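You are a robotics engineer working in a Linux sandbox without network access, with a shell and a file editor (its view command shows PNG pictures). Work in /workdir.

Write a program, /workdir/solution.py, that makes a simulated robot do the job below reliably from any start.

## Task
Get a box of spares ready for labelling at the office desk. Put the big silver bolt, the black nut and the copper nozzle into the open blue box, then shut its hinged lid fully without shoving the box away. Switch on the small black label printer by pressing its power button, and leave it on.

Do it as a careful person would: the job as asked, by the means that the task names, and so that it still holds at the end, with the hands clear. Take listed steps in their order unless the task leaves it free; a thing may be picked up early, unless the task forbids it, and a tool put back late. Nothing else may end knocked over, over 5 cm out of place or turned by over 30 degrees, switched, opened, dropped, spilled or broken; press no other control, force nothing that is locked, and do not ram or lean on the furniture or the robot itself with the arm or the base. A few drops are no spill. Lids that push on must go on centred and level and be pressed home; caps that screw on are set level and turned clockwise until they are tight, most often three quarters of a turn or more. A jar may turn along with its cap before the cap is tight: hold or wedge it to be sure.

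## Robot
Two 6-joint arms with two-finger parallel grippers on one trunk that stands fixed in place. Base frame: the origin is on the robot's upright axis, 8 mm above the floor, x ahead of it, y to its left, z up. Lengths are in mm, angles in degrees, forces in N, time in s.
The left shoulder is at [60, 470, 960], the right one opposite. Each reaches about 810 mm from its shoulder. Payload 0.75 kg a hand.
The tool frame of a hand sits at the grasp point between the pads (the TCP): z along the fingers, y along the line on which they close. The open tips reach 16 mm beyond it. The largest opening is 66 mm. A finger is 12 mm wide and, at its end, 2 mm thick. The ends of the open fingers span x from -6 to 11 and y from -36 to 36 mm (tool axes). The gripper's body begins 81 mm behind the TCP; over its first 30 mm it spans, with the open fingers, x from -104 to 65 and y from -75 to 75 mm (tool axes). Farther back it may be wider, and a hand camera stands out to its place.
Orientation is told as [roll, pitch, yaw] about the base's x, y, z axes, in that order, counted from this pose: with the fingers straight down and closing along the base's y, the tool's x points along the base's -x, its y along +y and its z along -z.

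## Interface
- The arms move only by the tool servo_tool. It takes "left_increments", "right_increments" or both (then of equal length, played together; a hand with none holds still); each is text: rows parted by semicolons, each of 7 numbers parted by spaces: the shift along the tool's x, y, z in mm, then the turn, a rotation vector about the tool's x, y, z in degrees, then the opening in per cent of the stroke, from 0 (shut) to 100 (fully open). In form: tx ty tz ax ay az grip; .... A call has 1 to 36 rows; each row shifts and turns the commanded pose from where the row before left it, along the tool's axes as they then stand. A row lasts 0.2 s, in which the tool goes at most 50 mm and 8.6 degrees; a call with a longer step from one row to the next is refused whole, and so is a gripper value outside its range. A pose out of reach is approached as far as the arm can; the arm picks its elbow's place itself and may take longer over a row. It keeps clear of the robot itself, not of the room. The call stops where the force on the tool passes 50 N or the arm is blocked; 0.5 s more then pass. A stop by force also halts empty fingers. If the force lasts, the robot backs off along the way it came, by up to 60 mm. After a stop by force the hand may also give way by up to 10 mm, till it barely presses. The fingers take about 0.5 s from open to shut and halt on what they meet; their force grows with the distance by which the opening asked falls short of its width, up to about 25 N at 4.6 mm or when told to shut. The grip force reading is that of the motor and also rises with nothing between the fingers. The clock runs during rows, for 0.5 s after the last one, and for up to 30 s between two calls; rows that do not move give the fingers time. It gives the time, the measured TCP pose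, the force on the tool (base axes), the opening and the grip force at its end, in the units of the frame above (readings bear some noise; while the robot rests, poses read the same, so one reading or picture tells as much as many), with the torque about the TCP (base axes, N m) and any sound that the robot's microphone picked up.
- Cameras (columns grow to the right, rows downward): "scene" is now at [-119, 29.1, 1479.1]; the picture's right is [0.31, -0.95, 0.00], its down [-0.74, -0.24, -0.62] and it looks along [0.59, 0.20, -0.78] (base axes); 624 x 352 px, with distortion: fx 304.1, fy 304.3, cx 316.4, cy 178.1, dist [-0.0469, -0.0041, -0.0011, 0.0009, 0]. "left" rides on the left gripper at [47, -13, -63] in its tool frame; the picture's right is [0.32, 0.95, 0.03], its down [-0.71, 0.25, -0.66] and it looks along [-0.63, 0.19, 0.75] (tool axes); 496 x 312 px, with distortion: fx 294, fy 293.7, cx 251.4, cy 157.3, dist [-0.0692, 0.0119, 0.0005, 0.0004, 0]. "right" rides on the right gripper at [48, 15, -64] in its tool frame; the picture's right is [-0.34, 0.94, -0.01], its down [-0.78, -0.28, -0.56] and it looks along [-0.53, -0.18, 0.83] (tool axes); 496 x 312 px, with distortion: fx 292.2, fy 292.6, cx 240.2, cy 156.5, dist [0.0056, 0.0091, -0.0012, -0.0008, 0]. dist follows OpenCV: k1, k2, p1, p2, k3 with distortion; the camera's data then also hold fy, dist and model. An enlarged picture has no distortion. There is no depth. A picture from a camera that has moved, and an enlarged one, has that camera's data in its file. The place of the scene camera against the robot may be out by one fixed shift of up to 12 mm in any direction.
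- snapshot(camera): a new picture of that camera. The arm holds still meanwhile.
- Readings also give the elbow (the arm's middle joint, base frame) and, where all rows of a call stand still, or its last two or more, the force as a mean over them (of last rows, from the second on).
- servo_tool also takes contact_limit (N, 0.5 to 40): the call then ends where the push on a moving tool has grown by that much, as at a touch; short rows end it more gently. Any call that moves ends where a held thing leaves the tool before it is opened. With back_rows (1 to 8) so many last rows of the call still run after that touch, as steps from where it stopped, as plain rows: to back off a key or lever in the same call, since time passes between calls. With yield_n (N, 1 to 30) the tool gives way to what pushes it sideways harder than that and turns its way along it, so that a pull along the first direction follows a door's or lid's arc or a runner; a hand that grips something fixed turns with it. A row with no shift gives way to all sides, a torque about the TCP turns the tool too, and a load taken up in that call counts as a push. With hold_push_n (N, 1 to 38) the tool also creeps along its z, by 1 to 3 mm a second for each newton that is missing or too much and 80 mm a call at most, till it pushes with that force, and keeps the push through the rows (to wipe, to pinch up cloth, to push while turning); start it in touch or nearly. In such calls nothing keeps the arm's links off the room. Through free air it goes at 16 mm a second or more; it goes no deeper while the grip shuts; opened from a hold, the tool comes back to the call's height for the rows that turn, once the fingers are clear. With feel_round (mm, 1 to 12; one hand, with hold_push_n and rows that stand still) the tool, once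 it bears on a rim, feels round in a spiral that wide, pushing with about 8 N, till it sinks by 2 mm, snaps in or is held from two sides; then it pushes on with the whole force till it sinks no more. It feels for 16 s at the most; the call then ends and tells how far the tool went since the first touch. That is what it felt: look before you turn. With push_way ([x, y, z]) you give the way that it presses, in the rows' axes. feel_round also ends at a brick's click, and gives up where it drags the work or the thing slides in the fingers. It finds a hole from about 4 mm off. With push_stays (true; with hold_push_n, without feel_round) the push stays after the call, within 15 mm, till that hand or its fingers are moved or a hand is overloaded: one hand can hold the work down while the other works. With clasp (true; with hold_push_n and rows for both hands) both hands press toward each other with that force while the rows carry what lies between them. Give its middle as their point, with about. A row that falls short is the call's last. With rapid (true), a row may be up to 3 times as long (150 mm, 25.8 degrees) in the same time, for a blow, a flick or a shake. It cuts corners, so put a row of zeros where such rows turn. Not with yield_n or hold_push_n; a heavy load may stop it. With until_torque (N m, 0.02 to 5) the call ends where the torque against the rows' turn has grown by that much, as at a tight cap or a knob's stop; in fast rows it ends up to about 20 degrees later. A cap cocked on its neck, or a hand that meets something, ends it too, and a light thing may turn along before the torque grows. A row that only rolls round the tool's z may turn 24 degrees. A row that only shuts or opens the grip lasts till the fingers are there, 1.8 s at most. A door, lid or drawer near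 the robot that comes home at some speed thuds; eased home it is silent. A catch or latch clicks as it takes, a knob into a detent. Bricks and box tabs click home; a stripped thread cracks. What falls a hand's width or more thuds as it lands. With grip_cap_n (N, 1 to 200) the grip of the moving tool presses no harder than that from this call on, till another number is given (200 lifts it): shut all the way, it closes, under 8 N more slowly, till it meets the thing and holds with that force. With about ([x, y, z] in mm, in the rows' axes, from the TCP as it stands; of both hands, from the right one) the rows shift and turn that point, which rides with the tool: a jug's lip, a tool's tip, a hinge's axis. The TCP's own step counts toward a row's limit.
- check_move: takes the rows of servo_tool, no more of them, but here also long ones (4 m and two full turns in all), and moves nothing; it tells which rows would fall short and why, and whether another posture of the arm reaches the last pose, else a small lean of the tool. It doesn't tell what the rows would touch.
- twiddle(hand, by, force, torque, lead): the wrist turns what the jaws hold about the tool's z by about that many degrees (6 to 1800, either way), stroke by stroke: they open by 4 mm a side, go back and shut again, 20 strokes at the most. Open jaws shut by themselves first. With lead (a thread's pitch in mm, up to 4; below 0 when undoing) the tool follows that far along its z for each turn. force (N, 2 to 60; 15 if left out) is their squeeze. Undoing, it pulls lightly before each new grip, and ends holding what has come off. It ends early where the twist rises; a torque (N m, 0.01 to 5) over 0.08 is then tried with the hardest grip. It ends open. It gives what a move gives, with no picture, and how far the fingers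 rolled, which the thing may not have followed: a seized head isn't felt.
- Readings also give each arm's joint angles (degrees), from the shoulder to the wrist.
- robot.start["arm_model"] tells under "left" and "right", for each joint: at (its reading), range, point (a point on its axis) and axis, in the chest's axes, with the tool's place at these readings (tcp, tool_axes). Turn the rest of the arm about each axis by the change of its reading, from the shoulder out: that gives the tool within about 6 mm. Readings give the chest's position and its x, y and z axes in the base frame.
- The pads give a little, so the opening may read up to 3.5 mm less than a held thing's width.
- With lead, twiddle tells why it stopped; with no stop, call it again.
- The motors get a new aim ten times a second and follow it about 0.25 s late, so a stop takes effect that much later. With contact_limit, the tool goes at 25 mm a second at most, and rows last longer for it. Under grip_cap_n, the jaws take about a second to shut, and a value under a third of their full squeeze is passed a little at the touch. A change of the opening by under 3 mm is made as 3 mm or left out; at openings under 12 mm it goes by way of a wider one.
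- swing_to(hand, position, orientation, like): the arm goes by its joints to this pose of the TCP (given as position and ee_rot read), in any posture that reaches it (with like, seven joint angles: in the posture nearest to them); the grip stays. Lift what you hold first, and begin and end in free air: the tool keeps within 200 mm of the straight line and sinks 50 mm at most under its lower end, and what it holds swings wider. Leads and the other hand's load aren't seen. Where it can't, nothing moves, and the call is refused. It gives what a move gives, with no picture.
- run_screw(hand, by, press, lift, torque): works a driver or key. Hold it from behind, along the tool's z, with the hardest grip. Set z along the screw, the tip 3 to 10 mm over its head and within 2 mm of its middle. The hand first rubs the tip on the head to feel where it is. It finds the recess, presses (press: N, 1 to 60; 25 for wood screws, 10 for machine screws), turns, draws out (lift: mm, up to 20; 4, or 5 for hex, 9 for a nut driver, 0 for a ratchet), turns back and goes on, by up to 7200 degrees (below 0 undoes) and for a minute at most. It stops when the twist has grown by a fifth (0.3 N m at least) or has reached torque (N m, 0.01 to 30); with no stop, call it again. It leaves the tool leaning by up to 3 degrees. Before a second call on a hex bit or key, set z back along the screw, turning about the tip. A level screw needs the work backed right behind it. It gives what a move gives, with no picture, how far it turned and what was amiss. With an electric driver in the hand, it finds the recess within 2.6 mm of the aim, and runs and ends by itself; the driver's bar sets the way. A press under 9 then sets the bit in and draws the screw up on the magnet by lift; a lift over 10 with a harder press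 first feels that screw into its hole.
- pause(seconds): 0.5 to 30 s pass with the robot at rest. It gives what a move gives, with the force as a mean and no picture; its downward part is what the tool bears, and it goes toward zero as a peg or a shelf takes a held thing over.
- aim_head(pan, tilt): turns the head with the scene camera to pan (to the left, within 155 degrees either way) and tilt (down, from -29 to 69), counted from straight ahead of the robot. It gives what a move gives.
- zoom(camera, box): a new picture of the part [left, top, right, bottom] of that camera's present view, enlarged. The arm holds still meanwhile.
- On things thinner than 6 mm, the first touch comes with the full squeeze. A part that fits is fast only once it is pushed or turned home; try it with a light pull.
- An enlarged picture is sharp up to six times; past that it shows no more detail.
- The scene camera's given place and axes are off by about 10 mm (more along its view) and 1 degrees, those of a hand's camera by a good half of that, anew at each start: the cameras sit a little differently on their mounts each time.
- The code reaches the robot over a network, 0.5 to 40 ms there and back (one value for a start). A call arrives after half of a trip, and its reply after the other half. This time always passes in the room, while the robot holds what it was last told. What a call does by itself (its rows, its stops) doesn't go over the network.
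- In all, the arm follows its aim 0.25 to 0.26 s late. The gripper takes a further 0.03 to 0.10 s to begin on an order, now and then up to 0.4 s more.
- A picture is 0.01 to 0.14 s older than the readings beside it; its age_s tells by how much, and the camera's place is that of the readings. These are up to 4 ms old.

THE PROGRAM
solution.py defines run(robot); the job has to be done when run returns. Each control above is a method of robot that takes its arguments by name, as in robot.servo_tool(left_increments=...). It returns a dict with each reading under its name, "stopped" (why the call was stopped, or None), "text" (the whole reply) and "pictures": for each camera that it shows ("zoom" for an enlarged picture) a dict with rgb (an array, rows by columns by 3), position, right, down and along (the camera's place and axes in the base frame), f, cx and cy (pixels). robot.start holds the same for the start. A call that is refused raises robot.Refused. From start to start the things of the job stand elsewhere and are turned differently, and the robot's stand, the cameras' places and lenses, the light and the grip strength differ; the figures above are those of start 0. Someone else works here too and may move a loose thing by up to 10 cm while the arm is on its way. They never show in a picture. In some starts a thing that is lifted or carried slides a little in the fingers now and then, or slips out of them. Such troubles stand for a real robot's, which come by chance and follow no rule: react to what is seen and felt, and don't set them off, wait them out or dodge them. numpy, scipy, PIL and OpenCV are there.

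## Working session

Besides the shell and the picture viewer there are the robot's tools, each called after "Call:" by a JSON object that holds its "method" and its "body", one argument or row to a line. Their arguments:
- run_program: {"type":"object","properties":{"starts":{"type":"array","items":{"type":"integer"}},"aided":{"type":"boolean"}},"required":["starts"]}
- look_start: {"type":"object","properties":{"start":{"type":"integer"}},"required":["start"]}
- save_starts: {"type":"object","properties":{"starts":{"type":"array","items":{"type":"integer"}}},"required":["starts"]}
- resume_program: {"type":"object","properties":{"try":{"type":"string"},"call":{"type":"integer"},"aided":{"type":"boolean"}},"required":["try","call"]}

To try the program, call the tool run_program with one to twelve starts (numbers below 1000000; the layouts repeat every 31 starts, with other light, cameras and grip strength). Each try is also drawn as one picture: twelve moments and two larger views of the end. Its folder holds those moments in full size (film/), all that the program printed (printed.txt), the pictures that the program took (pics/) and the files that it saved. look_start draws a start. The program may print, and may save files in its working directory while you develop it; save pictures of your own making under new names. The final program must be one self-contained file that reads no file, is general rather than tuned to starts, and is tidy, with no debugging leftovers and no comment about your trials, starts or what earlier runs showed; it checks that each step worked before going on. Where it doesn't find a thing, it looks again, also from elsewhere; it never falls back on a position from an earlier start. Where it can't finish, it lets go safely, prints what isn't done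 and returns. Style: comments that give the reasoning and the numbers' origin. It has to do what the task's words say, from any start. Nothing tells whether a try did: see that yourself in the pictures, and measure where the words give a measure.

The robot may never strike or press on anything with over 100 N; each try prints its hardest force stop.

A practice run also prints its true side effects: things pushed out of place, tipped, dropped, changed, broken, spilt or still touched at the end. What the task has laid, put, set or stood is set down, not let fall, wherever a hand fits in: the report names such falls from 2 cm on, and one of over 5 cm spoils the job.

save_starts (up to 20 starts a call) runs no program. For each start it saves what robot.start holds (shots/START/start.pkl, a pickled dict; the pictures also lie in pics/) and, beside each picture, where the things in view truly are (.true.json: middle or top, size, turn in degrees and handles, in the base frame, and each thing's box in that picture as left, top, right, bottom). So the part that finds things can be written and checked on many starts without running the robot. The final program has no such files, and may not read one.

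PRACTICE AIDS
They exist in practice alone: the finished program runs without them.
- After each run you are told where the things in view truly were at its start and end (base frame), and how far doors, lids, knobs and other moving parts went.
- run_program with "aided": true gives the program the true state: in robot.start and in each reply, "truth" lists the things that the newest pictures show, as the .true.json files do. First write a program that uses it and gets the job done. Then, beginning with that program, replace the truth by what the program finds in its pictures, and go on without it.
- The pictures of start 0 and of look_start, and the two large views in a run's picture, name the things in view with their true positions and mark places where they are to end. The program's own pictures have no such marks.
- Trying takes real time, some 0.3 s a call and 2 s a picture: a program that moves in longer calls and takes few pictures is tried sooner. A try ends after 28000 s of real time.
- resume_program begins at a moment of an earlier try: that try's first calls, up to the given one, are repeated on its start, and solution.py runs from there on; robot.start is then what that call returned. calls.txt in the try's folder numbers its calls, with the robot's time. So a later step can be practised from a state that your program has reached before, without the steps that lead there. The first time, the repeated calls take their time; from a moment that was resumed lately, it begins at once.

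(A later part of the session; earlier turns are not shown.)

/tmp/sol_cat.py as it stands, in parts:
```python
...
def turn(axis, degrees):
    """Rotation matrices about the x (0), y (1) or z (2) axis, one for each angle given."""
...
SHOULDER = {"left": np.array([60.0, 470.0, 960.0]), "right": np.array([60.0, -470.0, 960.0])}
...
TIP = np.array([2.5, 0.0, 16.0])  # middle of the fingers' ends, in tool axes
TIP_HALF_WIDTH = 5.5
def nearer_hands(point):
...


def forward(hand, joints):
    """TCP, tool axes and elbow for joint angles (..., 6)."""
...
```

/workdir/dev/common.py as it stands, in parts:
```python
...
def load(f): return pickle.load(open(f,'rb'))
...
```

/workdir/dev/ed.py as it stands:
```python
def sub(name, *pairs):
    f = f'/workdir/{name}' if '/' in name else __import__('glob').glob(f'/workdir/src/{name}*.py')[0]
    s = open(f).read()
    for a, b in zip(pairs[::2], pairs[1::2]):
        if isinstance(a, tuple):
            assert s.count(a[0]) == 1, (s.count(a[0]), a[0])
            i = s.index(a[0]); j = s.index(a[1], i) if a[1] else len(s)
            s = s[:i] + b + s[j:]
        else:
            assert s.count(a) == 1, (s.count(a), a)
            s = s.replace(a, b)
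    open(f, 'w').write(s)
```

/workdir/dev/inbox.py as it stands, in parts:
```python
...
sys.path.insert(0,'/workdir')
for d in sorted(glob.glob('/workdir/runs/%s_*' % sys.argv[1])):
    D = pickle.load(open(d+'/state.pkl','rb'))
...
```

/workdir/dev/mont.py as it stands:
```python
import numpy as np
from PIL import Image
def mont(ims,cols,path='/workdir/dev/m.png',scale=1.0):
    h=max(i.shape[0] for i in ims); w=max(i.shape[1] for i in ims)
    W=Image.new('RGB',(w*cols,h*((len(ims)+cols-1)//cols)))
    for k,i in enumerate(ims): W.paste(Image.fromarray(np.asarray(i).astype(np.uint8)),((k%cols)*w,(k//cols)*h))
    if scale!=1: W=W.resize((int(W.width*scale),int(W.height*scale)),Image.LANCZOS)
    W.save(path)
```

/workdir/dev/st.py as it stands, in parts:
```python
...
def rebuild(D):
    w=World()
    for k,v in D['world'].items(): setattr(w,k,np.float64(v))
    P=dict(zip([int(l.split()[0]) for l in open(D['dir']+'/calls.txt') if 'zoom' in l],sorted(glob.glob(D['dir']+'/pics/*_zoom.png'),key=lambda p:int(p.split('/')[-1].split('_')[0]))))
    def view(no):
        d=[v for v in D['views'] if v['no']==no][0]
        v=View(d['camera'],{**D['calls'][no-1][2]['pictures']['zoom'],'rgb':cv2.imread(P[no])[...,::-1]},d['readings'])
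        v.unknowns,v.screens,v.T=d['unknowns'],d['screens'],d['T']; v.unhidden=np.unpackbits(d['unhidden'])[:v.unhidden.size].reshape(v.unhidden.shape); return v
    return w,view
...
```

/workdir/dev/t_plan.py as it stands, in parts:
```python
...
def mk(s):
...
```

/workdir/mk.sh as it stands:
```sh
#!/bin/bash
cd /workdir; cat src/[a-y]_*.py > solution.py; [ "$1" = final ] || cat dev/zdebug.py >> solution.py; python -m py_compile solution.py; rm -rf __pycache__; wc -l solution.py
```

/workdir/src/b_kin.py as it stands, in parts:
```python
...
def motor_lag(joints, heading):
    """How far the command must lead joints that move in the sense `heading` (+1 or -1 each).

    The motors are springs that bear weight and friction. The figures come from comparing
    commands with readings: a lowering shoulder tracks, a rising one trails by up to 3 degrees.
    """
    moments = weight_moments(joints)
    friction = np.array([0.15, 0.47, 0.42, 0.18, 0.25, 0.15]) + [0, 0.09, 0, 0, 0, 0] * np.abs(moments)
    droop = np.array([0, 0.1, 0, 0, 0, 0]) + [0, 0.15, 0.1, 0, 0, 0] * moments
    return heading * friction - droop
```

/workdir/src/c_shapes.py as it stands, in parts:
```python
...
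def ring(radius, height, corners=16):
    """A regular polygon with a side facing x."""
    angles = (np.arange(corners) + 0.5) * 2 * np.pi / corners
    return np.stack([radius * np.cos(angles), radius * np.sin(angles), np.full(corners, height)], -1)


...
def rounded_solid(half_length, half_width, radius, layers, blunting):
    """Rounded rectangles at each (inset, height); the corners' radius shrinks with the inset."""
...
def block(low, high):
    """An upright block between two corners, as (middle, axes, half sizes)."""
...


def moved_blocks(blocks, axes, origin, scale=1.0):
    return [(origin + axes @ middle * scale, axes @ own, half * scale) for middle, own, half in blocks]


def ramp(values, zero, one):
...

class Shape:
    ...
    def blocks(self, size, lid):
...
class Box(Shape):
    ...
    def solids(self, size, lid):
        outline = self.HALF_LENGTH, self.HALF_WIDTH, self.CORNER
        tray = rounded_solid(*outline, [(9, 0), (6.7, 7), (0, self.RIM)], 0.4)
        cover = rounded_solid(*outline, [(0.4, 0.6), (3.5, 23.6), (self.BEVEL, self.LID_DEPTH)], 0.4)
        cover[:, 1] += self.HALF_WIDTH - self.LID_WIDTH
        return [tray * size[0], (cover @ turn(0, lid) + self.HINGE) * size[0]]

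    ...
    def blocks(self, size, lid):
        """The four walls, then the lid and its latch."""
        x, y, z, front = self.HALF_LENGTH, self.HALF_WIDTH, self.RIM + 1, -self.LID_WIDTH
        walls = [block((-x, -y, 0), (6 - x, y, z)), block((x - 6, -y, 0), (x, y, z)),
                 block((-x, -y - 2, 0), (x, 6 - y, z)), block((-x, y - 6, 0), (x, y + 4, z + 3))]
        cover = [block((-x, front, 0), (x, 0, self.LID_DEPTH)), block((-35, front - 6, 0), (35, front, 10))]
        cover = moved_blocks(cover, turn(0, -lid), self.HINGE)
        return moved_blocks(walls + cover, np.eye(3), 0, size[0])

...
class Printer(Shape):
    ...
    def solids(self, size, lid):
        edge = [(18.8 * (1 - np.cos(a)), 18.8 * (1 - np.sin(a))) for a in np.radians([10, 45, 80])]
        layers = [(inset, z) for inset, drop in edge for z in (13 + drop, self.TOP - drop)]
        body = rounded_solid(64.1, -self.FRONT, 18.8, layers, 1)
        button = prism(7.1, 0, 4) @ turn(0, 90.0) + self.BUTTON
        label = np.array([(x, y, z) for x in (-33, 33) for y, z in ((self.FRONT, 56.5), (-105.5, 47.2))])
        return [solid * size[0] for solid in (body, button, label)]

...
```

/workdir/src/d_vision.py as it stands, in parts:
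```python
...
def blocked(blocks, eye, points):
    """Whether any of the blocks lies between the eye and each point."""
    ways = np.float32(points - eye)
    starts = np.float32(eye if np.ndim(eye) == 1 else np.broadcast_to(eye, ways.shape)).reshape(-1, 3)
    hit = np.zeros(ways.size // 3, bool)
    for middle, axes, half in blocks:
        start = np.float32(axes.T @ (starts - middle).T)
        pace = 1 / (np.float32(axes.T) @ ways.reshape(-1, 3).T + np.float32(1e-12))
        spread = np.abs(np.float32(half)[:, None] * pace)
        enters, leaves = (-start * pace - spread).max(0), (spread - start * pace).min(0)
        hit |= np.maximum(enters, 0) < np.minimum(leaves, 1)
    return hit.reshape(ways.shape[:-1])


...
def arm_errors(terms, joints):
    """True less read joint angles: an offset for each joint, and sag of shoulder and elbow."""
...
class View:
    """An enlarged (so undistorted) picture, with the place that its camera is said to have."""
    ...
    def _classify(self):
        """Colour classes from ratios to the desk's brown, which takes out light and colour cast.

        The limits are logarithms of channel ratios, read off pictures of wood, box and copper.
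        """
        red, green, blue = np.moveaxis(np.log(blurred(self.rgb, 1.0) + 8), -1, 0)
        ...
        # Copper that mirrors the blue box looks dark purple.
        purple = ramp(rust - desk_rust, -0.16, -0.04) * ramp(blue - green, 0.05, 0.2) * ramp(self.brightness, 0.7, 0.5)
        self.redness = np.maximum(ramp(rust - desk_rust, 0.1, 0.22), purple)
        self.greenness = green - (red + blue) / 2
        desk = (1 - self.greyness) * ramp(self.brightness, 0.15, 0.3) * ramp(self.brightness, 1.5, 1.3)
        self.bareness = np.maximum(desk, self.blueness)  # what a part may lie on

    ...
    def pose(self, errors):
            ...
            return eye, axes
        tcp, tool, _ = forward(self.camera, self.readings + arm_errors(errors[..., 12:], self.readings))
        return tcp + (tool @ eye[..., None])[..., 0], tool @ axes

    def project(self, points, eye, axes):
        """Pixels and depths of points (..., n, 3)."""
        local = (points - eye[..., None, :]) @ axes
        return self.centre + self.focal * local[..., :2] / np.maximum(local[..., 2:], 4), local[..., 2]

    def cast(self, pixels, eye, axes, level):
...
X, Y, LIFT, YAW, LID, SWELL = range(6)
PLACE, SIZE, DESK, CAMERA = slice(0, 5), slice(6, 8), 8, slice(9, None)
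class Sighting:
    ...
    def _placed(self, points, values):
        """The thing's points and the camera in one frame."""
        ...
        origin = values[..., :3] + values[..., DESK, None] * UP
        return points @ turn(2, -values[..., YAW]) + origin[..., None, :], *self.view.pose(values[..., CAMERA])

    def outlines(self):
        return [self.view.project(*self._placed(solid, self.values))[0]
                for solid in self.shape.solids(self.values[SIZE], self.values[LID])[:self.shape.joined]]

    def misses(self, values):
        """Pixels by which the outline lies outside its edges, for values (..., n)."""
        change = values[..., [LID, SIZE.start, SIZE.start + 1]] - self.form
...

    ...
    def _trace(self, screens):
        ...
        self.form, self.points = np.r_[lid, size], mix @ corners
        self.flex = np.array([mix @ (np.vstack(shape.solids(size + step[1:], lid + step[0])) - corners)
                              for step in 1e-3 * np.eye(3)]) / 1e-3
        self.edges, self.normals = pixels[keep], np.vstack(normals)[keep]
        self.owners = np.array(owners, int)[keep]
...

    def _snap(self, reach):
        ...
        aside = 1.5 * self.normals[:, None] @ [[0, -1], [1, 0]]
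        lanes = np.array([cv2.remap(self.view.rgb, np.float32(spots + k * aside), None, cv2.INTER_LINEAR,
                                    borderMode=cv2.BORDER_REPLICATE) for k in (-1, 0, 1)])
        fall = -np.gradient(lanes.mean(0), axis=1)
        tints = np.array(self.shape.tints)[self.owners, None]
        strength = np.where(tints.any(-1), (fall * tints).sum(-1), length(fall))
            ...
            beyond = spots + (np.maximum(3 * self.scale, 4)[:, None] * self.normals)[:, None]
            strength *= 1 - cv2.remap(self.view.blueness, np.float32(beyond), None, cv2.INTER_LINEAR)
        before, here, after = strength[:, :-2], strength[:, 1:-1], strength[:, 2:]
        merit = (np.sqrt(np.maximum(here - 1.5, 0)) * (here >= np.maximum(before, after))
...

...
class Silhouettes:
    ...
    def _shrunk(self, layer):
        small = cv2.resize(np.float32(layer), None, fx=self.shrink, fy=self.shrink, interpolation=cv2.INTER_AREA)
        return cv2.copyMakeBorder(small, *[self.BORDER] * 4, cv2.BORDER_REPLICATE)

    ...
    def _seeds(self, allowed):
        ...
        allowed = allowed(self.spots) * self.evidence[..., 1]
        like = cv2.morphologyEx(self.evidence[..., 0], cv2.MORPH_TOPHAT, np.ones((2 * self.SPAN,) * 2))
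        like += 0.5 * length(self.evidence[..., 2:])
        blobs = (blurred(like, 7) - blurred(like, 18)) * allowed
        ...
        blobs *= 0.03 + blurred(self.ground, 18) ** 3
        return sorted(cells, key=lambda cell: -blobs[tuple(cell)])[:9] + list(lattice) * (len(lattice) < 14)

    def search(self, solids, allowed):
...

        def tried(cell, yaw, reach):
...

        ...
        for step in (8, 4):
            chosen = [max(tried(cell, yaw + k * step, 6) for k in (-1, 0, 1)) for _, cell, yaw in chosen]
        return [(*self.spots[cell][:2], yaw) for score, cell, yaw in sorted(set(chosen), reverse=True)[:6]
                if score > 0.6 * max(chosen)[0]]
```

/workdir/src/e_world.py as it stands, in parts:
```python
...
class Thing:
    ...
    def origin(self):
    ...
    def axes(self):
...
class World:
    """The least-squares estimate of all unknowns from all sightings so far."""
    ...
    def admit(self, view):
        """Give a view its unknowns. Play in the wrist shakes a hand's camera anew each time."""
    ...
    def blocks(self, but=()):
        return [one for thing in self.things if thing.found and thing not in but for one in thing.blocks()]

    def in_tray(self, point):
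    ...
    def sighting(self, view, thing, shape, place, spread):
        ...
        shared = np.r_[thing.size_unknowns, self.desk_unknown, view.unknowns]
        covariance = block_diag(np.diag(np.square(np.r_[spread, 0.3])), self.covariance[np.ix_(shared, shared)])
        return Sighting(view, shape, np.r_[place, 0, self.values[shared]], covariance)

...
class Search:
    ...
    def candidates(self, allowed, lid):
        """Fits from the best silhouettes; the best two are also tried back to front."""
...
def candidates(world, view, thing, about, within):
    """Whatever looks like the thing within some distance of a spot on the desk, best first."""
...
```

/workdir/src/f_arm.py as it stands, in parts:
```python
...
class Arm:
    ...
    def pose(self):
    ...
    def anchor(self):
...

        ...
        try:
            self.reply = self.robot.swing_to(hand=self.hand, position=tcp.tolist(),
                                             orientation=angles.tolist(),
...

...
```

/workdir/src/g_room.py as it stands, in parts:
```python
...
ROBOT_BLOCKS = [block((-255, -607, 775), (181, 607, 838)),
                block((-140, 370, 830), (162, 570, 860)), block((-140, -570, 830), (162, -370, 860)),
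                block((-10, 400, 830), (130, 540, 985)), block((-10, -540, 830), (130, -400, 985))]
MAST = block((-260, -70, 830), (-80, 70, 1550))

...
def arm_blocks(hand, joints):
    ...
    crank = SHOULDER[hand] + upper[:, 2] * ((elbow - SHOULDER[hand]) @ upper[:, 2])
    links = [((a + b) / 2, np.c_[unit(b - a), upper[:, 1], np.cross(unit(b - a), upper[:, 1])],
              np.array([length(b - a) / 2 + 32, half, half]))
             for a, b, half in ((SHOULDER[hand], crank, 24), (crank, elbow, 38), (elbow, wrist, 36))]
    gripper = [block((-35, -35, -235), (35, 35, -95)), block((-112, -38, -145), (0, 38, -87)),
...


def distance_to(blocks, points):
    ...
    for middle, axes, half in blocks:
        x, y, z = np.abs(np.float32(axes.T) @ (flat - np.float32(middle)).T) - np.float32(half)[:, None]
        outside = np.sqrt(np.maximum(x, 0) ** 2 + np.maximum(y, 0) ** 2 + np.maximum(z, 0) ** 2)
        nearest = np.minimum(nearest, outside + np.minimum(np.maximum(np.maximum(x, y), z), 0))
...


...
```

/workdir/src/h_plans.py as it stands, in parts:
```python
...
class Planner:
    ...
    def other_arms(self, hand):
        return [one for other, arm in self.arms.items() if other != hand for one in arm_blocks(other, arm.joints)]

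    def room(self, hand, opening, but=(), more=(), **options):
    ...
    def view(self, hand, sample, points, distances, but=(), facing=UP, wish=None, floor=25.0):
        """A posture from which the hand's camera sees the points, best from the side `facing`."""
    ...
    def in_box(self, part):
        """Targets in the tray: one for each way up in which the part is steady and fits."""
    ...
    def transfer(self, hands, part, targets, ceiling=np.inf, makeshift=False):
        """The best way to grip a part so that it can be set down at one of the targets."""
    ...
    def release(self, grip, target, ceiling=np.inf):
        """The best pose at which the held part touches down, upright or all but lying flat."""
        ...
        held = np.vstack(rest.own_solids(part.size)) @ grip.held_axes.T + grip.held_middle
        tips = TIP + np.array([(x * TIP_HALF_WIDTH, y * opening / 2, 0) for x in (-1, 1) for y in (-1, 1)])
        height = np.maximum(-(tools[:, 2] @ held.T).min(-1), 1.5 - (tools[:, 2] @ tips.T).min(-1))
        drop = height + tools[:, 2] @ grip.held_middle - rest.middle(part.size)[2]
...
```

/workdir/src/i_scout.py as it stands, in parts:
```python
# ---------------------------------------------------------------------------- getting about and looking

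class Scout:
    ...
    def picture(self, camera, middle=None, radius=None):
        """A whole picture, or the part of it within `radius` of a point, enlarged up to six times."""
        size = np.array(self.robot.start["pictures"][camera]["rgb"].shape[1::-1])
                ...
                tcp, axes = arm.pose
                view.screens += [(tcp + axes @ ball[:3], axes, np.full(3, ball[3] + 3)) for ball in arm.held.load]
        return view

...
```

```bash
cd /workdir/dev && cat > tidy2.py <<'E'
from ed import sub
sub('b_', '''    friction = np.array([0.15, 0.47, 0.42, 0.18, 0.25, 0.15]) + [0, 0.09, 0, 0, 0, 0] * np.abs(moments)
''', '''    friction = [0.15, 0.47, 0.42, 0.18, 0.25, 0.15] + [0, 0.09, 0, 0, 0, 0] * np.abs(moments)
''')
sub('c_', '''    return np.stack([radius * np.cos(angles), radius * np.sin(angles), np.full(corners, height)], -1)
''', '''    return np.c_[radius * np.cos(angles), radius * np.sin(angles), np.full(corners, height)]
''', '''half * scale) for middle, own, half in blocks]''', '''half * scale)
            for middle, own, half in blocks]''',
'''        cover = rounded_solid(*outline, [(0.4, 0.6), (3.5, 23.6), (self.BEVEL, self.LID_DEPTH)], 0.4)
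''', '''        layers = [(0.4, 0.6), (3.5, 23.6), (self.BEVEL, self.LID_DEPTH)]
        cover = rounded_solid(*outline, layers, 0.4)
''', '''(x, 0, self.LID_DEPTH)), block(''', '''(x, 0, self.LID_DEPTH)),
                 block(''',
'''for x in (-33, 33) for y, z in''', '''for x in (-33, 33)
                          for y, z in''')
sub('d_', '''    starts = np.float32(eye if np.ndim(eye) == 1 else np.broadcast_to(eye, ways.shape)).reshape(-1, 3)
''', '''    eyes = eye if np.ndim(eye) == 1 else np.broadcast_to(eye, ways.shape)
    starts = np.float32(eyes).reshape(-1, 3)
''', '''        purple = ramp(rust - desk_rust, -0.16, -0.04) * ramp(blue - green, 0.05, 0.2) * ramp(self.brightness, 0.7, 0.5)
''', '''        purple = (ramp(rust - desk_rust, -0.16, -0.04) * ramp(blue - green, 0.05, 0.2)
                  * ramp(self.brightness, 0.7, 0.5))
''', '''        desk = (1 - self.greyness) * ramp(self.brightness, 0.15, 0.3) * ramp(self.brightness, 1.5, 1.3)
''', '''        middling = ramp(self.brightness, 0.15, 0.3) * ramp(self.brightness, 1.5, 1.3)
        desk = (1 - self.greyness) * middling
''', '''        tcp, tool, _ = forward(self.camera, self.readings + arm_errors(errors[..., 12:], self.readings))
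''', '''        joints = self.readings + arm_errors(errors[..., 12:], self.readings)
        tcp, tool, _ = forward(self.camera, joints)
''', '''        return self.centre + self.focal * local[..., :2] / np.maximum(local[..., 2:], 4), local[..., 2]
''', '''        pixels = self.centre + self.focal * local[..., :2] / np.maximum(local[..., 2:], 4)
        return pixels, local[..., 2]
''', '''        return points @ turn(2, -values[..., YAW]) + origin[..., None, :], *self.view.pose(values[..., CAMERA])
''', '''        points = points @ turn(2, -values[..., YAW]) + origin[..., None, :]
        return points, *self.view.pose(values[..., CAMERA])
''', ('        return [self.view.project(*self._placed(solid, self.values))[0]', '\n    def misses'),
'''        solids = self.shape.solids(self.values[SIZE], self.values[LID])[:self.shape.joined]
        return [self.view.project(*self._placed(solid, self.values))[0] for solid in solids]
''', ('        self.flex = np.array(', '        self.edges, self.normals ='),
'''        varied = [np.vstack(shape.solids(size + step[1:], lid + step[0]))
                  for step in 1e-3 * np.eye(3)]
        self.flex = mix @ (np.array(varied) - corners) / 1e-3
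''', ('        lanes = np.array([cv2.remap', '        fall ='),
'''        lanes = np.array([cv2.remap(self.view.rgb, np.float32(spots + k * aside), None,
                                    cv2.INTER_LINEAR, borderMode=cv2.BORDER_REPLICATE)
                          for k in (-1, 0, 1)])
''', '''            strength *= 1 - cv2.remap(self.view.blueness, np.float32(beyond), None, cv2.INTER_LINEAR)
''', '''            blue = cv2.remap(self.view.blueness, np.float32(beyond), None, cv2.INTER_LINEAR)
            strength *= 1 - blue
''', '''fy=self.shrink, interpolation=cv2.INTER_AREA)''', '''fy=self.shrink,
                           interpolation=cv2.INTER_AREA)''',
'''        like = cv2.morphologyEx(self.evidence[..., 0], cv2.MORPH_TOPHAT, np.ones((2 * self.SPAN,) * 2))
''', '''        too_wide = np.ones((2 * self.SPAN,) * 2)  # a patch of this size is something else
        like = cv2.morphologyEx(self.evidence[..., 0], cv2.MORPH_TOPHAT, too_wide)
''', '''        return sorted(cells, key=lambda cell: -blobs[tuple(cell)])[:9] + list(lattice) * (len(lattice) < 14)
''', '''        best = sorted(cells, key=lambda cell: -blobs[tuple(cell)])[:9]
        return best + list(lattice) if len(lattice) < 14 else best
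''', ('            chosen = [max(tried(cell, yaw + k', None),
'''            chosen = [max(tried(cell, yaw + k * step, 6) for k in (-1, 0, 1))
                      for _, cell, yaw in chosen]
        best = sorted(set(chosen), reverse=True)[:6]
        return [(*self.spots[cell][:2], yaw) for score, cell, yaw in best
                if score > 0.6 * best[0][0]]


''')
sub('e_', '''and thing not in but for one in thing.blocks()]''', '''and thing not in but
                for one in thing.blocks()]''',
'''np.r_[spread, 0.3])), self.covariance''', '''np.r_[spread, 0.3])),
                                self.covariance''')
sub('g_', '''(162, 570, 860)), block(''', '''(162, 570, 860)),
                block(''', '''(130, 540, 985)), block(''', '''(130, 540, 985)),
                block(''',
'''    links = [((a + b) / 2''', '''    bars = (SHOULDER[hand], crank, 24), (crank, elbow, 38), (elbow, wrist, 36)
    links = [((a + b) / 2''',
'''half, half]))
             for a, b, half in ((SHOULDER[hand], crank, 24), (crank, elbow, 38), (elbow, wrist, 36))]''', '''half, half])) for a, b, half in bars]''',
'''        x, y, z = np.abs(np.float32(axes.T) @ (flat - np.float32(middle)).T) - np.float32(half)[:, None]
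''', '''        local = np.float32(axes.T) @ (flat - np.float32(middle)).T
        x, y, z = np.abs(local) - np.float32(half)[:, None]
''')
sub('h_', '''if other != hand for one in arm_blocks''', '''if other != hand
                for one in arm_blocks''',
'''        tips = TIP + np.array([(x * TIP_HALF_WIDTH, y * opening / 2, 0) for x in (-1, 1) for y in (-1, 1)])
''', '''        tips = TIP + [(x * TIP_HALF_WIDTH, y * opening / 2, 0) for x in (-1, 1) for y in (-1, 1)]
''')
sub('i_', 'getting about and looking', 'looking about',
'''"""A whole picture, or the part of it within `radius` of a point, enlarged up to six times."""''',
'''"""A whole picture, or the part within `radius` of a point, enlarged up to six times."""''',
'''np.full(3, ball[3] + 3)) for ball in arm.held.load]''', '''np.full(3, ball[3] + 3))
                                 for ball in arm.held.load]''')
E
python tidy2.py && cd .. && bash mk.sh final && python dev/lint.py | head -1; awk 'length>100 {print substr(FILENAME,5,1)":"FNR":"$0}' src/*.py; sed -n 1,40p dev/t_lid.py; ls dev
```

```text
2406 solution.py
never read: ['_', 'run']
from t_plan import *
def job(a):
    s,k=a; w,P=mk(s); rng=np.random.default_rng(s*100+k)
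    for p in w.parts: p.forget()
    if k: w.values[w.box.place_unknowns]+=np.r_[(turn(2,rng.uniform(0,360))[0,:2]*rng.uniform(8,18)),rng.uniform(-10,10),rng.uniform(-2,2),rng.uniform(-1,1)]
    p=best_of(map(P.lid_sweep,HANDS)); out='%s%.0f(%d/%d,%.1f,q%.2f,e%d)'%(p.hand[0],p.cost,*p.spot) if p else 'NONE'
    return out
if __name__=='__main__':
    n=int(sys.argv[1]); S=[int(x) for x in sys.argv[2:]] or range(31)
    with Pool(2) as p: R=p.map(job,[(s,k) for s in S for k in range(n)])
    for i,s in enumerate(S): print(s,*R[i*n:i*n+n],end=' | ' if n<3 else '\n')
G.json
c_shapes_G.py
camerr.py
collect.py
colors.py
common.py
e1.py
e2.py
e3.py
e4.py
e5.py
ed.py
ev.sh
evid.py
evid2.py
fit.py
gfit.py
h_plans_side.bak
inbox.py
lag.py
lamp.py
lib0.py
lint.py
m.png
m0.png
m1.png
m2.png
mont.py
pnp.py
prof.py
show.py
st.py
summ.py
summ.txt
summ2.py
t1.py
t_acc.py
t_box.py
t_btn.py
t_clr.py
t_cmd.py
t_cmd2.py
t_cmd3.py
t_det.py
t_det2.py
t_det3.py
t_false.py
t_false2.py
t_false3.py
t_fing.py
t_fing2.py
t_fz.py
t_lid.py
t_lid2.py
t_moved.py
t_plan.py
t_route.py
t_scene.py
t_why.py
tidy1.py
tidy2.py
v1.py
v2.py
v3.py
v4.py
v5.py
v6.py
v7.py
v8.py
v9.py
x_btn.py
x_jab.py
x_lid.py
zdebug.py
```

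```bash
cd /workdir && cat dev/t_plan.py | head -30; head -20 dev/common.py; for f in src/*.py; do tail -c 3 $f | od -c | head -1; done
```

```text
import os; os.environ['OMP_NUM_THREADS']=os.environ['OPENBLAS_NUM_THREADS']='1'
from common import *
import json,time
from multiprocessing import Pool
def truth(s):
    T={}
    for k in [s]+[int(d) for d in os.listdir('/workdir/shots') if int(d)%31==s]:
        for c in ['scene','left','right']:
            for t in json.load(open(f'/workdir/shots/{k}/pics/000_{c}.true.json'))['things']: T.setdefault(t['name'],t)
    for f in RUNS:
        if int(f[23:26])%31==s:
            for n,t in load(f)['T'].items(): T.setdefault(n,t)
    if 'label printer' not in T and 'label printer power button' in T:
        b=T['label printer power button']; yaw=bearing(np.array(b['axis']))-90
        T['label printer']=dict(yaw=yaw,centre=np.array(b['centre'])-turn(2,yaw)@[35.2,-87,0])
    return T
def mk(s):
    T=truth(s); w=World(); w.values[w.desk_unknown]=T['lunch box']['foot_top_z'][0]
    for th in w.things:
        t=T.get(NAMES[th.name])
        if t: th.suppose(th.shape,[*t['centre'][:2],0,t['yaw']+30*(th.name=='nut')+180*(th.name=='bolt'),105*(th is w.box)])
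    for th in w.things:
        if th.found:
            w.sites.append(th.origin); z=T[NAMES[th.name]].get('size',[1,1,1])
            w.values[th.size_unknowns]={'box':(z[0]/210,1),'printer':(1,1),'bolt':(z[0]/93,1),'nut':(z[0]/33,1),'nozzle':(z[0]/22,z[2]/60/(z[0]/22))}[th.name]
    return w,Planner(w,{h:Plan(joints=np.array([0,-10,100,0,90,0.])) for h in HANDS})
def job(s):
    w,P=mk(s); out='%2d '%s
    for part in w.parts:
        if not part.found: out+=part.name+' ? | '; continue
import glob,pickle,sys,numpy as np
np.set_printoptions(precision=2,suppress=True,linewidth=190)
_src=''.join(open(f).read() for f in sorted(glob.glob('/workdir/src/[a-y]_*.py')))
open('/tmp/sol_cat.py','w').write(_src)
exec(compile(_src,'/tmp/sol_cat.py','exec'))
from mont import mont
RUNS=sorted(glob.glob('/workdir/runs/01[234]_start*/d.pkl'))
def load(f): return pickle.load(open(f,'rb'))
NAMES={'box':'lunch box','printer':'label printer','bolt':'hex bolt','nut':'hex nut','nozzle':'gas nozzle'}
def draw(view,sightings,up=1,values=None):
    im=cv2.resize(view.rgb.clip(0,255).astype(np.uint8),None,fx=up,fy=up,interpolation=cv2.INTER_CUBIC)
    for s in sightings:
        if not hasattr(s,'weights') or len(s.weights)!=len(s.points): continue
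        px=s.edges+s.normals*s.misses(s.values)[:,None]
        for p,w in zip(px,s.weights/max(s.weights.max(),1e-9)):
            x,y=((p+.5)*up).astype(int); im[max(y-0,0):y+2,max(x-0,0):x+2]=(0,255,0) if w>0.1 else (255,0,255)
    return im
0000000  \n  \n  \n
0000000  \n  \n  \n
0000000  \n  \n  \n
0000000  \n  \n  \n
0000000  \n  \n  \n
0000000  \n  \n  \n
0000000  \n  \n  \n
0000000  \n  \n  \n
0000000  \n  \n  \n
0000000   "   )  \n
```

```bash
cd /workdir/dev && sed -i "s#glob.glob('/workdir/src/\[a-y\]_\*.py')#glob.glob('/workdir/'+__import__('os').environ.get('SRC','src')+'/[a-y]_*.py')#" common.py && cat > t_eq.py <<'E'
from t_plan import *
for s in (0, 6, 27):
    w,P = mk(s); h = nearer_hands(w.box.origin)[0]
    print(s, [round(float(f(h).cost),3) if f(h) else None for f in (P.lid_sweep, P.lid_press, P.button_press)], [round(float((g:=P.transfer([h], p, P.in_box(p))) and g.cost+g.release.cost or -1),3) for p in w.parts if p.found])
    st = pickle.load(open(f'/workdir/shots/{s}/start.pkl','rb'))
    v = View('scene', st['pictures']['scene']); w2 = World(); w2.admit(v)
    for th, t0 in zip(w2.things, w.things):
        if t0.found: print('  ', th.name, [(round(float(c.merit),4), round(float(c.ground),3)) for c in candidates(w2, v, th, t0.origin, 200)[:2]], end='')
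    print()
E
(SRC=src_bak41 python t_eq.py > /tmp/a.txt 2>&1; python t_eq.py > /tmp/b.txt 2>&1); cat /tmp/b.txt; diff /tmp/a.txt /tmp/b.txt && echo same
```

```text
0 [19.187, 13.889, 20.767] [6.384, 8.976, 8.826]
   box [(0.7754, 0.596)]   printer [(0.6717, 0.539)]   nozzle [(1.0858, 0.881)]   bolt [(0.9948, 1.0), (0.7493, 0.83)]   nut [(1.0413, 1.0)]
6 [15.079, 6.713, 16.92] [5.155, 8.195, 4.61]
   box [(1.1052, 0.548), (0.5832, 0.334)]   printer [(0.6255, 0.41), (0.3767, 0.399)]   nozzle [(1.152, 1.0)]   bolt [(1.0571, 1.0)]   nut [(1.0628, 1.0), (0.9597, 1.0)]
27 [62.895, None, None] [6.895, 10.205, 3.43]
   box [(0.8492, 0.631)]   printer [(0.6379, 0.401), (0.5495, 0.369)]   nozzle [(1.1419, 1.0)]   bolt [(1.0329, 1.0), (0.9227, 1.0)]   nut [(1.0793, 1.0), (0.251, 0.0)]
same
```

```bash
cd /workdir && bash mk.sh final && grep -nE "truth|open\(|pickle|print\(" solution.py
```

```text
2406 solution.py
2148:                print(f"Setback: {setback}")
2406:    print("Not done: " + "; ".join(undone) + "." if undone else "The job is done.")
```

Call:
{"method": "run_program", "body": {
  "starts": [310,311,312,315,316,317,318,320,322,323,326,328]
}}

```text
start 310: the program ran to its end; ended at 318 s after 220 calls; force stops 0; side effects: none; picture: runs/042_start310/film.png
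truly, at the start (base frame, mm): hex bolt middle [362.0, 55.0, 757.0], turned 60.0 degrees; lunch box middle [585.0, 162.0, 764.0], turned -29.0 degrees; hex nut middle [322.0, 218.0, 749.0], turned -108.0 degrees; gas nozzle middle [541.0, 6.0, 770.0], turned -118.0 degrees; lunch box lid middle [641.0, 264.0, 856.0], turned to 105.0 degrees (shut 0.0, open 105.0); label printer power button middle [584.0, -62.0, 825.0], slid to -0.0 (shut 0.0, open 2.0); delivery note middle [190.0, 395.0, 743.0], its own corners [[62.0, 393.0, 742.0], [148.0, 273.0, 742.0], [318.0, 396.0, 742.0], [232.0, 516.0, 742.0]], 100% lying open
truly, at the end (base frame, mm): hex bolt middle [557.0, 198.0, 761.0], turned 117.0 degrees; lunch box middle [585.0, 162.0, 764.0], turned -29.0 degrees; lunch box lid middle [583.0, 160.0, 812.0], turned to -0.0 degrees (shut 0.0, open 105.0); label printer power button middle [587.0, -60.0, 825.0], slid to -0.0 (shut 0.0, open 2.0)
truly, parts that move: lunch box lid turns from 0 (shut) to 105 (open) degrees: 105 at the start, -0 to 105 on the way, -0 at the end; label printer power button slides from 0 (shut) to 2 (open) mm: -0 at the start, -0 to 1.9 on the way, -0 at the end
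The job is done.

start 311: the program ran to its end; ended at 328 s after 215 calls; force stops 0; side effects: none; picture: runs/042_start311/film.png
truly, at the start (base frame, mm): hex bolt middle [372.0, 42.0, 759.0], turned -127.0 degrees; lunch box middle [490.0, 217.0, 763.0], turned 137.0 degrees; hex nut middle [352.0, 296.0, 750.0], turned 171.0 degrees; gas nozzle middle [470.0, 83.0, 770.0], turned -111.0 degrees; lunch box lid middle [416.0, 137.0, 849.0], turned to 105.0 degrees (shut 0.0, open 105.0); label printer power button middle [624.0, -161.0, 825.0], slid to -0.0 (shut 0.0, open 2.0); label printer middle [669.0, -79.0, 807.0], turned -51.0 degrees; delivery note middle [132.0, 390.0, 743.0], its own corners [[4.0, 375.0, 742.0], [103.0, 265.0, 742.0], [259.0, 405.0, 742.0], [161.0, 515.0, 742.0]], 100% lying open
truly, at the end (base frame, mm): hex bolt middle [479.0, 206.0, 762.0], turned -30.0 degrees; lunch box middle [490.0, 217.0, 763.0], turned 137.0 degrees; hex nut middle [483.0, 267.0, 754.0], turned 107.0 degrees; lunch box lid middle [491.0, 219.0, 807.0], turned to -0.0 degrees (shut 0.0, open 105.0); label printer power button middle [628.0, -160.0, 825.0], slid to -0.0 (shut 0.0, open 2.0)
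truly, parts that move: lunch box lid turns from 0 (shut) to 105 (open) degrees: 105 at the start, -0 to 105 on the way, -0 at the end; label printer power button slides from 0 (shut) to 2 (open) mm: -0 at the start, -0 to 1.1 on the way, -0 at the end
The job is done.

start 312: the program ran to its end; ended at 248 s after 193 calls; force stops 0; side effects: none; picture: runs/042_start312/film.png
truly, at the start (base frame, mm): hex bolt middle [275.0, 171.0, 768.0], turned 78.0 degrees; lunch box middle [503.0, 226.0, 774.0], turned -73.0 degrees; hex nut middle [263.0, 279.0, 760.0], turned 172.0 degrees; gas nozzle middle [438.0, 31.0, 783.0], turned 82.0 degrees; lunch box lid middle [608.0, 257.0, 860.0], turned to 105.0 degrees (shut 0.0, open 105.0); label printer power button middle [546.0, 6.0, 836.0], slid to -0.0 (shut 0.0, open 2.0); stack of paper middle [398.0, 620.0, 765.0], turned -130.0 degrees; delivery note middle [188.0, 417.0, 753.0], its own corners [[60.0, 402.0, 753.0], [159.0, 292.0, 753.0], [315.0, 433.0, 753.0], [216.0, 542.0, 753.0]], 100% lying open; label printer middle [640.0, -3.0, 818.0], turned -117.0 degrees
truly, at the end (base frame, mm): lunch box middle [503.0, 226.0, 774.0], turned -74.0 degrees; lunch box lid middle [500.0, 225.0, 818.0], turned to -0.0 degrees (shut 0.0, open 105.0); label printer power button middle [547.0, 3.0, 836.0], slid to -0.0 (shut 0.0, open 2.0)
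truly, parts that move: lunch box lid turns from 0 (shut) to 105 (open) degrees: 105 at the start, -0 to 105 on the way, -0 at the end; label printer power button slides from 0 (shut) to 2 (open) mm: -0 at the start, -0 to 1 on the way, -0 at the end
The job is done.

start 315: the program ran to its end; ended at 345 s after 228 calls; force stops 0; side effects: none; picture: runs/042_start315/film.png
truly, at the start (base frame, mm): hex bolt middle [470.0, -16.0, 771.0], turned 133.0 degrees; lunch box middle [462.0, 229.0, 777.0], turned 122.0 degrees; hex nut middle [424.0, 62.0, 764.0], turned 81.0 degrees; gas nozzle middle [517.0, 80.0, 788.0], turned -38.0 degrees; lunch box lid middle [372.0, 172.0, 861.0], turned to 105.0 degrees (shut 0.0, open 105.0); label printer power button middle [667.0, -161.0, 839.0], slid to -0.0 (shut 0.0, open 2.0); delivery note middle [212.0, 371.0, 757.0], its own corners [[84.0, 355.0, 756.0], [184.0, 246.0, 756.0], [339.0, 387.0, 756.0], [240.0, 496.0, 756.0]], 100% lying open
truly, at the end (base frame, mm): hex bolt middle [452.0, 220.0, 774.0], turned 105.0 degrees; lunch box middle [465.0, 228.0, 777.0], turned 122.0 degrees; hex nut middle [510.0, 211.0, 768.0], turned 104.0 degrees; lunch box lid middle [467.0, 230.0, 820.0], turned to -0.0 degrees (shut 0.0, open 105.0); label printer power button middle [668.0, -161.0, 839.0], slid to -0.0 (shut 0.0, open 2.0)
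truly, parts that move: lunch box lid turns from 0 (shut) to 105 (open) degrees: 105 at the start, -0 to 105 on the way, -0 at the end; label printer power button slides from 0 (shut) to 2 (open) mm: -0 at the start, -0 to 2 on the way, -0 at the end
The job is done.

start 316: the program ran to its end; ended at 308 s after 213 calls; force stops 0; side effects: none; picture: runs/042_start316/film.png
truly, at the start (base frame, mm): hex bolt middle [362.0, 172.0, 769.0], turned -167.0 degrees; lunch box middle [453.0, 313.0, 775.0], turned -30.0 degrees; hex nut middle [290.0, 359.0, 760.0], turned 103.0 degrees; gas nozzle middle [492.0, 16.0, 783.0], turned 35.0 degrees; lunch box lid middle [512.0, 416.0, 869.0], turned to 105.0 degrees (shut 0.0, open 105.0); label printer power button middle [528.0, -85.0, 835.0], slid to -0.0 (shut 0.0, open 2.0); label printer middle [618.0, -57.0, 817.0], turned -95.0 degrees; delivery note middle [168.0, 428.0, 753.0], its own corners [[40.0, 417.0, 752.0], [135.0, 304.0, 752.0], [296.0, 439.0, 752.0], [201.0, 552.0, 752.0]], 100% lying open
truly, at the end (base frame, mm): hex bolt middle [472.0, 341.0, 773.0], turned 148.0 degrees; lunch box middle [453.0, 313.0, 775.0], turned -30.0 degrees; gas nozzle middle [505.0, 262.0, 787.0], turned 36.0 degrees; lunch box lid middle [452.0, 310.0, 824.0], turned to -0.0 degrees (shut 0.0, open 105.0); label printer power button middle [533.0, -83.0, 835.0], slid to -0.0 (shut 0.0, open 2.0)
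truly, parts that move: lunch box lid turns from 0 (shut) to 105 (open) degrees: 105 at the start, -0 to 105 on the way, -0 at the end; label printer power button slides from 0 (shut) to 2 (open) mm: -0 at the start, -0 to 1.6 on the way, -0 at the end
The job is done.

start 317: the program ran to its end; ended at 323 s after 227 calls; force stops 0; side effects: none; picture: runs/042_start317/film.png
truly, at the start (base frame, mm): hex bolt middle [287.0, 162.0, 764.0], turned -120.0 degrees; lunch box middle [511.0, 257.0, 770.0], turned 37.0 degrees; hex nut middle [268.0, 239.0, 758.0], turned 89.0 degrees; gas nozzle middle [498.0, 10.0, 779.0], turned 52.0 degrees; lunch box lid middle [450.0, 340.0, 851.0], turned to 105.0 degrees (shut 0.0, open 105.0); label printer power button middle [615.0, -130.0, 833.0], slid to -0.0 (shut 0.0, open 2.0); delivery note middle [206.0, 418.0, 751.0], its own corners [[78.0, 405.0, 750.0], [175.0, 294.0, 750.0], [333.0, 431.0, 750.0], [236.0, 543.0, 750.0]], 100% lying open
truly, at the end (base frame, mm): hex bolt middle [523.0, 245.0, 768.0], turned -119.0 degrees; lunch box middle [512.0, 257.0, 770.0], turned 37.0 degrees; gas nozzle middle [542.0, 319.0, 782.0], turned -178.0 degrees; lunch box lid middle [513.0, 255.0, 812.0], turned to -0.0 degrees (shut 0.0, open 105.0); label printer power button middle [616.0, -130.0, 833.0], slid to -0.0 (shut 0.0, open 2.0)
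truly, parts that move: lunch box lid turns from 0 (shut) to 105 (open) degrees: 105 at the start, -0 to 105 on the way, -0 at the end; label printer power button slides from 0 (shut) to 2 (open) mm: -0 at the start, -0 to 1.9 on the way, -0 at the end
The job is done.

start 318: the program ran to its end; ended at 263 s after 194 calls; force stops 0; side effects: none; picture: runs/042_start318/film.png
truly, at the start (base frame, mm): hex bolt middle [523.0, 539.0, 776.0], turned 14.0 degrees; lunch box middle [621.0, 679.0, 780.0], turned -106.0 degrees; hex nut middle [390.0, 667.0, 767.0], turned 149.0 degrees; gas nozzle middle [596.0, 483.0, 791.0], turned 83.0 degrees; lunch box lid middle [723.0, 649.0, 864.0], turned to 105.0 degrees (shut 0.0, open 105.0); label printer power button middle [640.0, 310.0, 842.0], slid to -0.0 (shut 0.0, open 2.0)
truly, at the end (base frame, mm): hex bolt middle [638.0, 673.0, 779.0], turned 73.0 degrees; lunch box middle [622.0, 679.0, 780.0], turned -106.0 degrees; hex nut middle [581.0, 650.0, 771.0], turned -135.0 degrees; gas nozzle middle [624.0, 746.0, 774.0], turned -84.0 degrees; lunch box lid middle [619.0, 679.0, 823.0], turned to -0.0 degrees (shut 0.0, open 105.0); label printer power button middle [640.0, 310.0, 842.0], slid to -0.0 (shut 0.0, open 2.0); delivery note middle [307.0, 910.0, 760.0], its own corners [[179.0, 919.0, 759.0], [255.0, 793.0, 759.0], [435.0, 902.0, 759.0], [358.0, 1028.0, 759.0]], 100% lying open
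truly, parts that move: lunch box lid turns from 0 (shut) to 105 (open) degrees: 105 at the start, -0 to 105 on the way, -0 at the end; label printer power button slides from 0 (shut) to 2 (open) mm: -0 at the start, -0 to 1.6 on the way, -0 at the end
The job is done.

start 320: the program ran to its end; ended at 296 s after 220 calls; force stops 0; side effects: none; picture: runs/042_start320/film.png
truly, at the start (base frame, mm): hex bolt middle [423.0, -86.0, 757.0], turned 18.0 degrees; lunch box middle [571.0, -267.0, 764.0], turned -43.0 degrees; hex nut middle [544.0, -27.0, 750.0], turned 160.0 degrees; gas nozzle middle [400.0, -195.0, 773.0], turned 144.0 degrees; lunch box lid middle [651.0, -181.0, 856.0], turned to 105.0 degrees (shut 0.0, open 105.0); label printer power button middle [454.0, -396.0, 825.0], slid to -0.0 (shut 0.0, open 2.0); delivery note middle [546.0, 142.0, 742.0], its own corners [[454.0, 231.0, 742.0], [431.0, 85.0, 742.0], [638.0, 53.0, 742.0], [661.0, 199.0, 742.0]], 100% lying open; label printer middle [474.0, -488.0, 807.0], turned 170.0 degrees
truly, at the end (base frame, mm): hex bolt middle [624.0, -267.0, 761.0], turned -27.0 degrees; lunch box middle [572.0, -266.0, 764.0], turned -43.0 degrees; hex nut middle [518.0, -263.0, 754.0], turned 0.0 degrees; gas nozzle middle [589.0, -306.0, 778.0], turned 121.0 degrees; lunch box lid middle [570.0, -268.0, 812.0], turned to -0.0 degrees (shut 0.0, open 105.0); label printer power button middle [453.0, -396.0, 825.0], slid to -0.0 (shut 0.0, open 2.0)
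truly, parts that move: lunch box lid turns from 0 (shut) to 105 (open) degrees: 105 at the start, -0 to 105 on the way, -0 at the end; label printer power button slides from 0 (shut) to 2 (open) mm: -0 at the start, -0 to 2 on the way, -0 at the end
Setback: the nut has been moved
The job is done.

start 322: the program ran to its end; ended at 310 s after 243 calls; force stops 0; side effects: none; picture: runs/042_start322/film.png
truly, at the start (base frame, mm): hex bolt middle [343.0, -102.0, 770.0], turned -2.0 degrees; lunch box middle [590.0, -220.0, 778.0], turned 102.0 degrees; hex nut middle [450.0, 8.0, 763.0], turned 100.0 degrees; gas nozzle middle [344.0, -253.0, 785.0], turned 141.0 degrees; lunch box lid middle [480.0, -243.0, 867.0], turned to 105.0 degrees (shut 0.0, open 105.0); label printer power button middle [416.0, -430.0, 839.0], slid to -0.0 (shut 0.0, open 2.0); label printer middle [445.0, -520.0, 821.0], turned 176.0 degrees; delivery note middle [419.0, 132.0, 757.0], its own corners [[318.0, 212.0, 756.0], [309.0, 64.0, 756.0], [519.0, 51.0, 756.0], [528.0, 199.0, 756.0]], 100% lying open
truly, at the end (base frame, mm): hex bolt middle [615.0, -254.0, 774.0], turned 60.0 degrees; lunch box middle [590.0, -220.0, 778.0], turned 102.0 degrees; hex nut middle [611.0, -175.0, 767.0], turned 75.0 degrees; gas nozzle middle [588.0, -221.0, 789.0], turned 156.0 degrees; lunch box lid middle [592.0, -220.0, 823.0], turned to -0.0 degrees (shut 0.0, open 105.0); label printer power button middle [416.0, -430.0, 839.0], slid to -0.0 (shut 0.0, open 2.0)
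truly, parts that move: lunch box lid turns from 0 (shut) to 105 (open) degrees: 105 at the start, -0 to 105 on the way, -0 at the end; label printer power button slides from 0 (shut) to 2 (open) mm: -0 at the start, -0 to 1.5 on the way, -0 at the end
The job is done.

start 323: the program ran to its end; ended at 396 s after 234 calls; force stops 0; side effects: none; picture: runs/042_start323/film.png
truly, at the start (base frame, mm): hex bolt middle [411.0, 21.0, 772.0], turned 0.0 degrees; lunch box middle [612.0, 186.0, 778.0], turned 48.0 degrees; hex nut middle [301.0, 180.0, 764.0], turned 51.0 degrees; gas nozzle middle [535.0, -42.0, 786.0], turned 81.0 degrees; lunch box lid middle [525.0, 264.0, 871.0], turned to 105.0 degrees (shut 0.0, open 105.0); label printer power button middle [666.0, -179.0, 839.0], slid to -0.0 (shut 0.0, open 2.0); delivery note middle [248.0, 394.0, 756.0], its own corners [[120.0, 395.0, 756.0], [204.0, 274.0, 756.0], [376.0, 393.0, 756.0], [292.0, 515.0, 756.0]], 100% lying open
truly, at the end (base frame, mm): hex bolt middle [641.0, 161.0, 776.0], turned 56.0 degrees; lunch box middle [613.0, 185.0, 778.0], turned 49.0 degrees; gas nozzle middle [657.0, 238.0, 771.0], turned -95.0 degrees; lunch box lid middle [615.0, 183.0, 826.0], turned to -0.0 degrees (shut 0.0, open 105.0); label printer power button middle [671.0, -178.0, 839.0], slid to -0.0 (shut 0.0, open 2.0)
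truly, parts that move: lunch box lid turns from 0 (shut) to 105 (open) degrees: 105 at the start, -0 to 105 on the way, -0 at the end; label printer power button slides from 0 (shut) to 2 (open) mm: -0 at the start, -0 to 1.1 on the way, -0 at the end
Setback: the nozzle has slipped out
Setback: the nozzle is not in the box yet
The job is done.

start 326: the program ran to its end; ended at 341 s after 225 calls; force stops 0; side effects: none; picture: runs/042_start326/film.png
truly, at the start (base frame, mm): hex bolt middle [369.0, 3.0, 765.0], turned -67.0 degrees; lunch box middle [498.0, 174.0, 770.0], turned 153.0 degrees; hex nut middle [282.0, 235.0, 758.0], turned -85.0 degrees; gas nozzle middle [436.0, -11.0, 781.0], turned 45.0 degrees; lunch box lid middle [450.0, 81.0, 853.0], turned to 105.0 degrees (shut 0.0, open 105.0); label printer power button middle [584.0, -70.0, 833.0], slid to -0.0 (shut 0.0, open 2.0); label printer middle [676.0, -54.0, 815.0], turned -102.0 degrees; delivery note middle [175.0, 380.0, 751.0], its own corners [[47.0, 376.0, 750.0], [135.0, 258.0, 750.0], [303.0, 384.0, 750.0], [215.0, 502.0, 750.0]], 100% lying open
truly, at the end (base frame, mm): lunch box middle [499.0, 174.0, 770.0], turned 153.0 degrees; gas nozzle middle [450.0, 218.0, 766.0], turned 142.0 degrees; lunch box lid middle [500.0, 176.0, 813.0], turned to -0.0 degrees (shut 0.0, open 105.0); label printer power button middle [584.0, -71.0, 833.0], slid to -0.0 (shut 0.0, open 2.0)
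truly, parts that move: lunch box lid turns from 0 (shut) to 105 (open) degrees: 105 at the start, -0 to 105 on the way, -0 at the end; label printer power button slides from 0 (shut) to 2 (open) mm: -0 at the start, -0 to 2 on the way, -0 at the end
The job is done.

start 328: the program ran to its end; ended at 414 s after 271 calls; force stops 0; side effects: none; picture: runs/042_start328/film.png
truly, at the start (base frame, mm): hex bolt middle [389.0, 120.0, 772.0], turned -41.0 degrees; lunch box middle [471.0, 282.0, 780.0], turned 70.0 degrees; hex nut middle [260.0, 262.0, 765.0], turned 163.0 degrees; gas nozzle middle [536.0, 176.0, 789.0], turned 171.0 degrees; lunch box lid middle [362.0, 322.0, 871.0], turned to 105.0 degrees (shut 0.0, open 105.0); delivery note middle [192.0, 417.0, 758.0], its own corners [[65.0, 398.0, 758.0], [167.0, 291.0, 758.0], [319.0, 435.0, 758.0], [218.0, 543.0, 758.0]], 100% lying open; stack of paper middle [379.0, 638.0, 769.0], turned -129.0 degrees
truly, at the end (base frame, mm): lunch box middle [471.0, 282.0, 780.0], turned 70.0 degrees; gas nozzle middle [485.0, 233.0, 794.0], turned 175.0 degrees; lunch box lid middle [473.0, 281.0, 827.0], turned to -0.0 degrees (shut 0.0, open 105.0); label printer power button middle [605.0, -70.0, 841.0], slid to -0.0 (shut 0.0, open 2.0)
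truly, parts that move: lunch box lid turns from 0 (shut) to 105 (open) degrees: 105 at the start, -0 to 105 on the way, -0 at the end; label printer power button slides from 0 (shut) to 2 (open) mm: -0 at the start, -0 to -0 on the way, -0 at the end
Setback: the nut has slipped out
Setback: the nut has slipped out
The job is done.
```

```bash
cd /workdir && ls runs/042_start328/pics | grep png | tr '\n' ' ' | cut -c1-1500; echo; tail -n 12 runs/042_start328/calls.txt | cut -c1-140
```

```text
000_left.png 000_right.png 000_scene.png 001_zoom.png 002_zoom.png 003_zoom.png 012_zoom.png 013_zoom.png 014_zoom.png 016_zoom.png 017_zoom.png 018_zoom.png 019_zoom.png 020_zoom.png 021_zoom.png 023_zoom.png 027_zoom.png 031_zoom.png 036_zoom.png 043_zoom.png 051_zoom.png 061_zoom.png 062_zoom.png 078_zoom.png 083_zoom.png 088_zoom.png 093_zoom.png 099_zoom.png 100_zoom.png 109_zoom.png 110_zoom.png 116_zoom.png 121_zoom.png 127_zoom.png 128_zoom.png 136_zoom.png 137_zoom.png 147_zoom.png 151_zoom.png 162_zoom.png 163_zoom.png 173_zoom.png 178_zoom.png 181_zoom.png 187_zoom.png 195_zoom.png 196_zoom.png 206_zoom.png 210_zoom.png 214_zoom.png 218_zoom.png 219_zoom.png 225_zoom.png 232_zoom.png 233_zoom.png 248_zoom.png 260_zoom.png 267_zoom.png 270_zoom.png 274_zoom.png 278_zoom.png 284_zoom.png 305_zoom.png 

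260 394.1 s servo_tool
261 394.9 s servo_tool
262 395.8 s servo_tool
263 397.4 s servo_tool
264 398.1 s swing_to
265 399.7 s servo_tool
266 400.4 s servo_tool
267 401.1 s servo_tool
268 401.2 s zoom
269 402.1 s swing_to
270 411.2 s servo_tool
271 413.7 s servo_tool
```

```bash
cd /workdir && cat > dev/verify.py <<'E'
import sys, glob, json, cv2, numpy as np, os
tiles = []
for d in sorted(glob.glob('/workdir/runs/%s_*' % sys.argv[1])):
    P = sorted(glob.glob(d + '/pics/*_zoom.png')); no = [int(os.path.basename(p).split('_')[0]) for p in P]
    J = [json.load(open(p[:-3] + 'json')) for p in P]
    head = [np.linalg.norm(np.array(j['position'])[:2] - [-130, 0]) < 130 for j in J]
    pairs = [i for i in range(len(P) - 1) if not head[i] and head[i + 1] and no[i + 1] - no[i] <= 2]
    def blue(im): b, g, r = np.moveaxis(np.log(im + 8.0), -1, 0); return (b - g > 0.25) & (b - r > 0.45)
    k = pairs[-2] - int(sys.argv[2]) if len(sys.argv) > 2 else pairs[-2] - 2
    a = cv2.resize(cv2.imread(P[k]), (330, 208), interpolation=cv2.INTER_AREA)
    b = cv2.imread(P[-1]); h, w = b.shape[:2]; b = cv2.resize(b[:, w // 4:3 * w // 4], (165, 208), interpolation=cv2.INTER_AREA)
    t = np.hstack([a, b, np.full((208, 5, 3), 255, np.uint8)]); cv2.putText(t, d.split('start')[1], (3, 18), 0, 0.6, (0, 255, 255), 2); tiles.append(t)
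while len(tiles) % 3: tiles.append(0 * tiles[0])
cv2.imwrite('/workdir/dev/m.png', np.vstack([np.hstack(tiles[i:i + 3]) for i in range(0, len(tiles), 3)]))
E
python dev/verify.py 042
```

```text
(no output)
```

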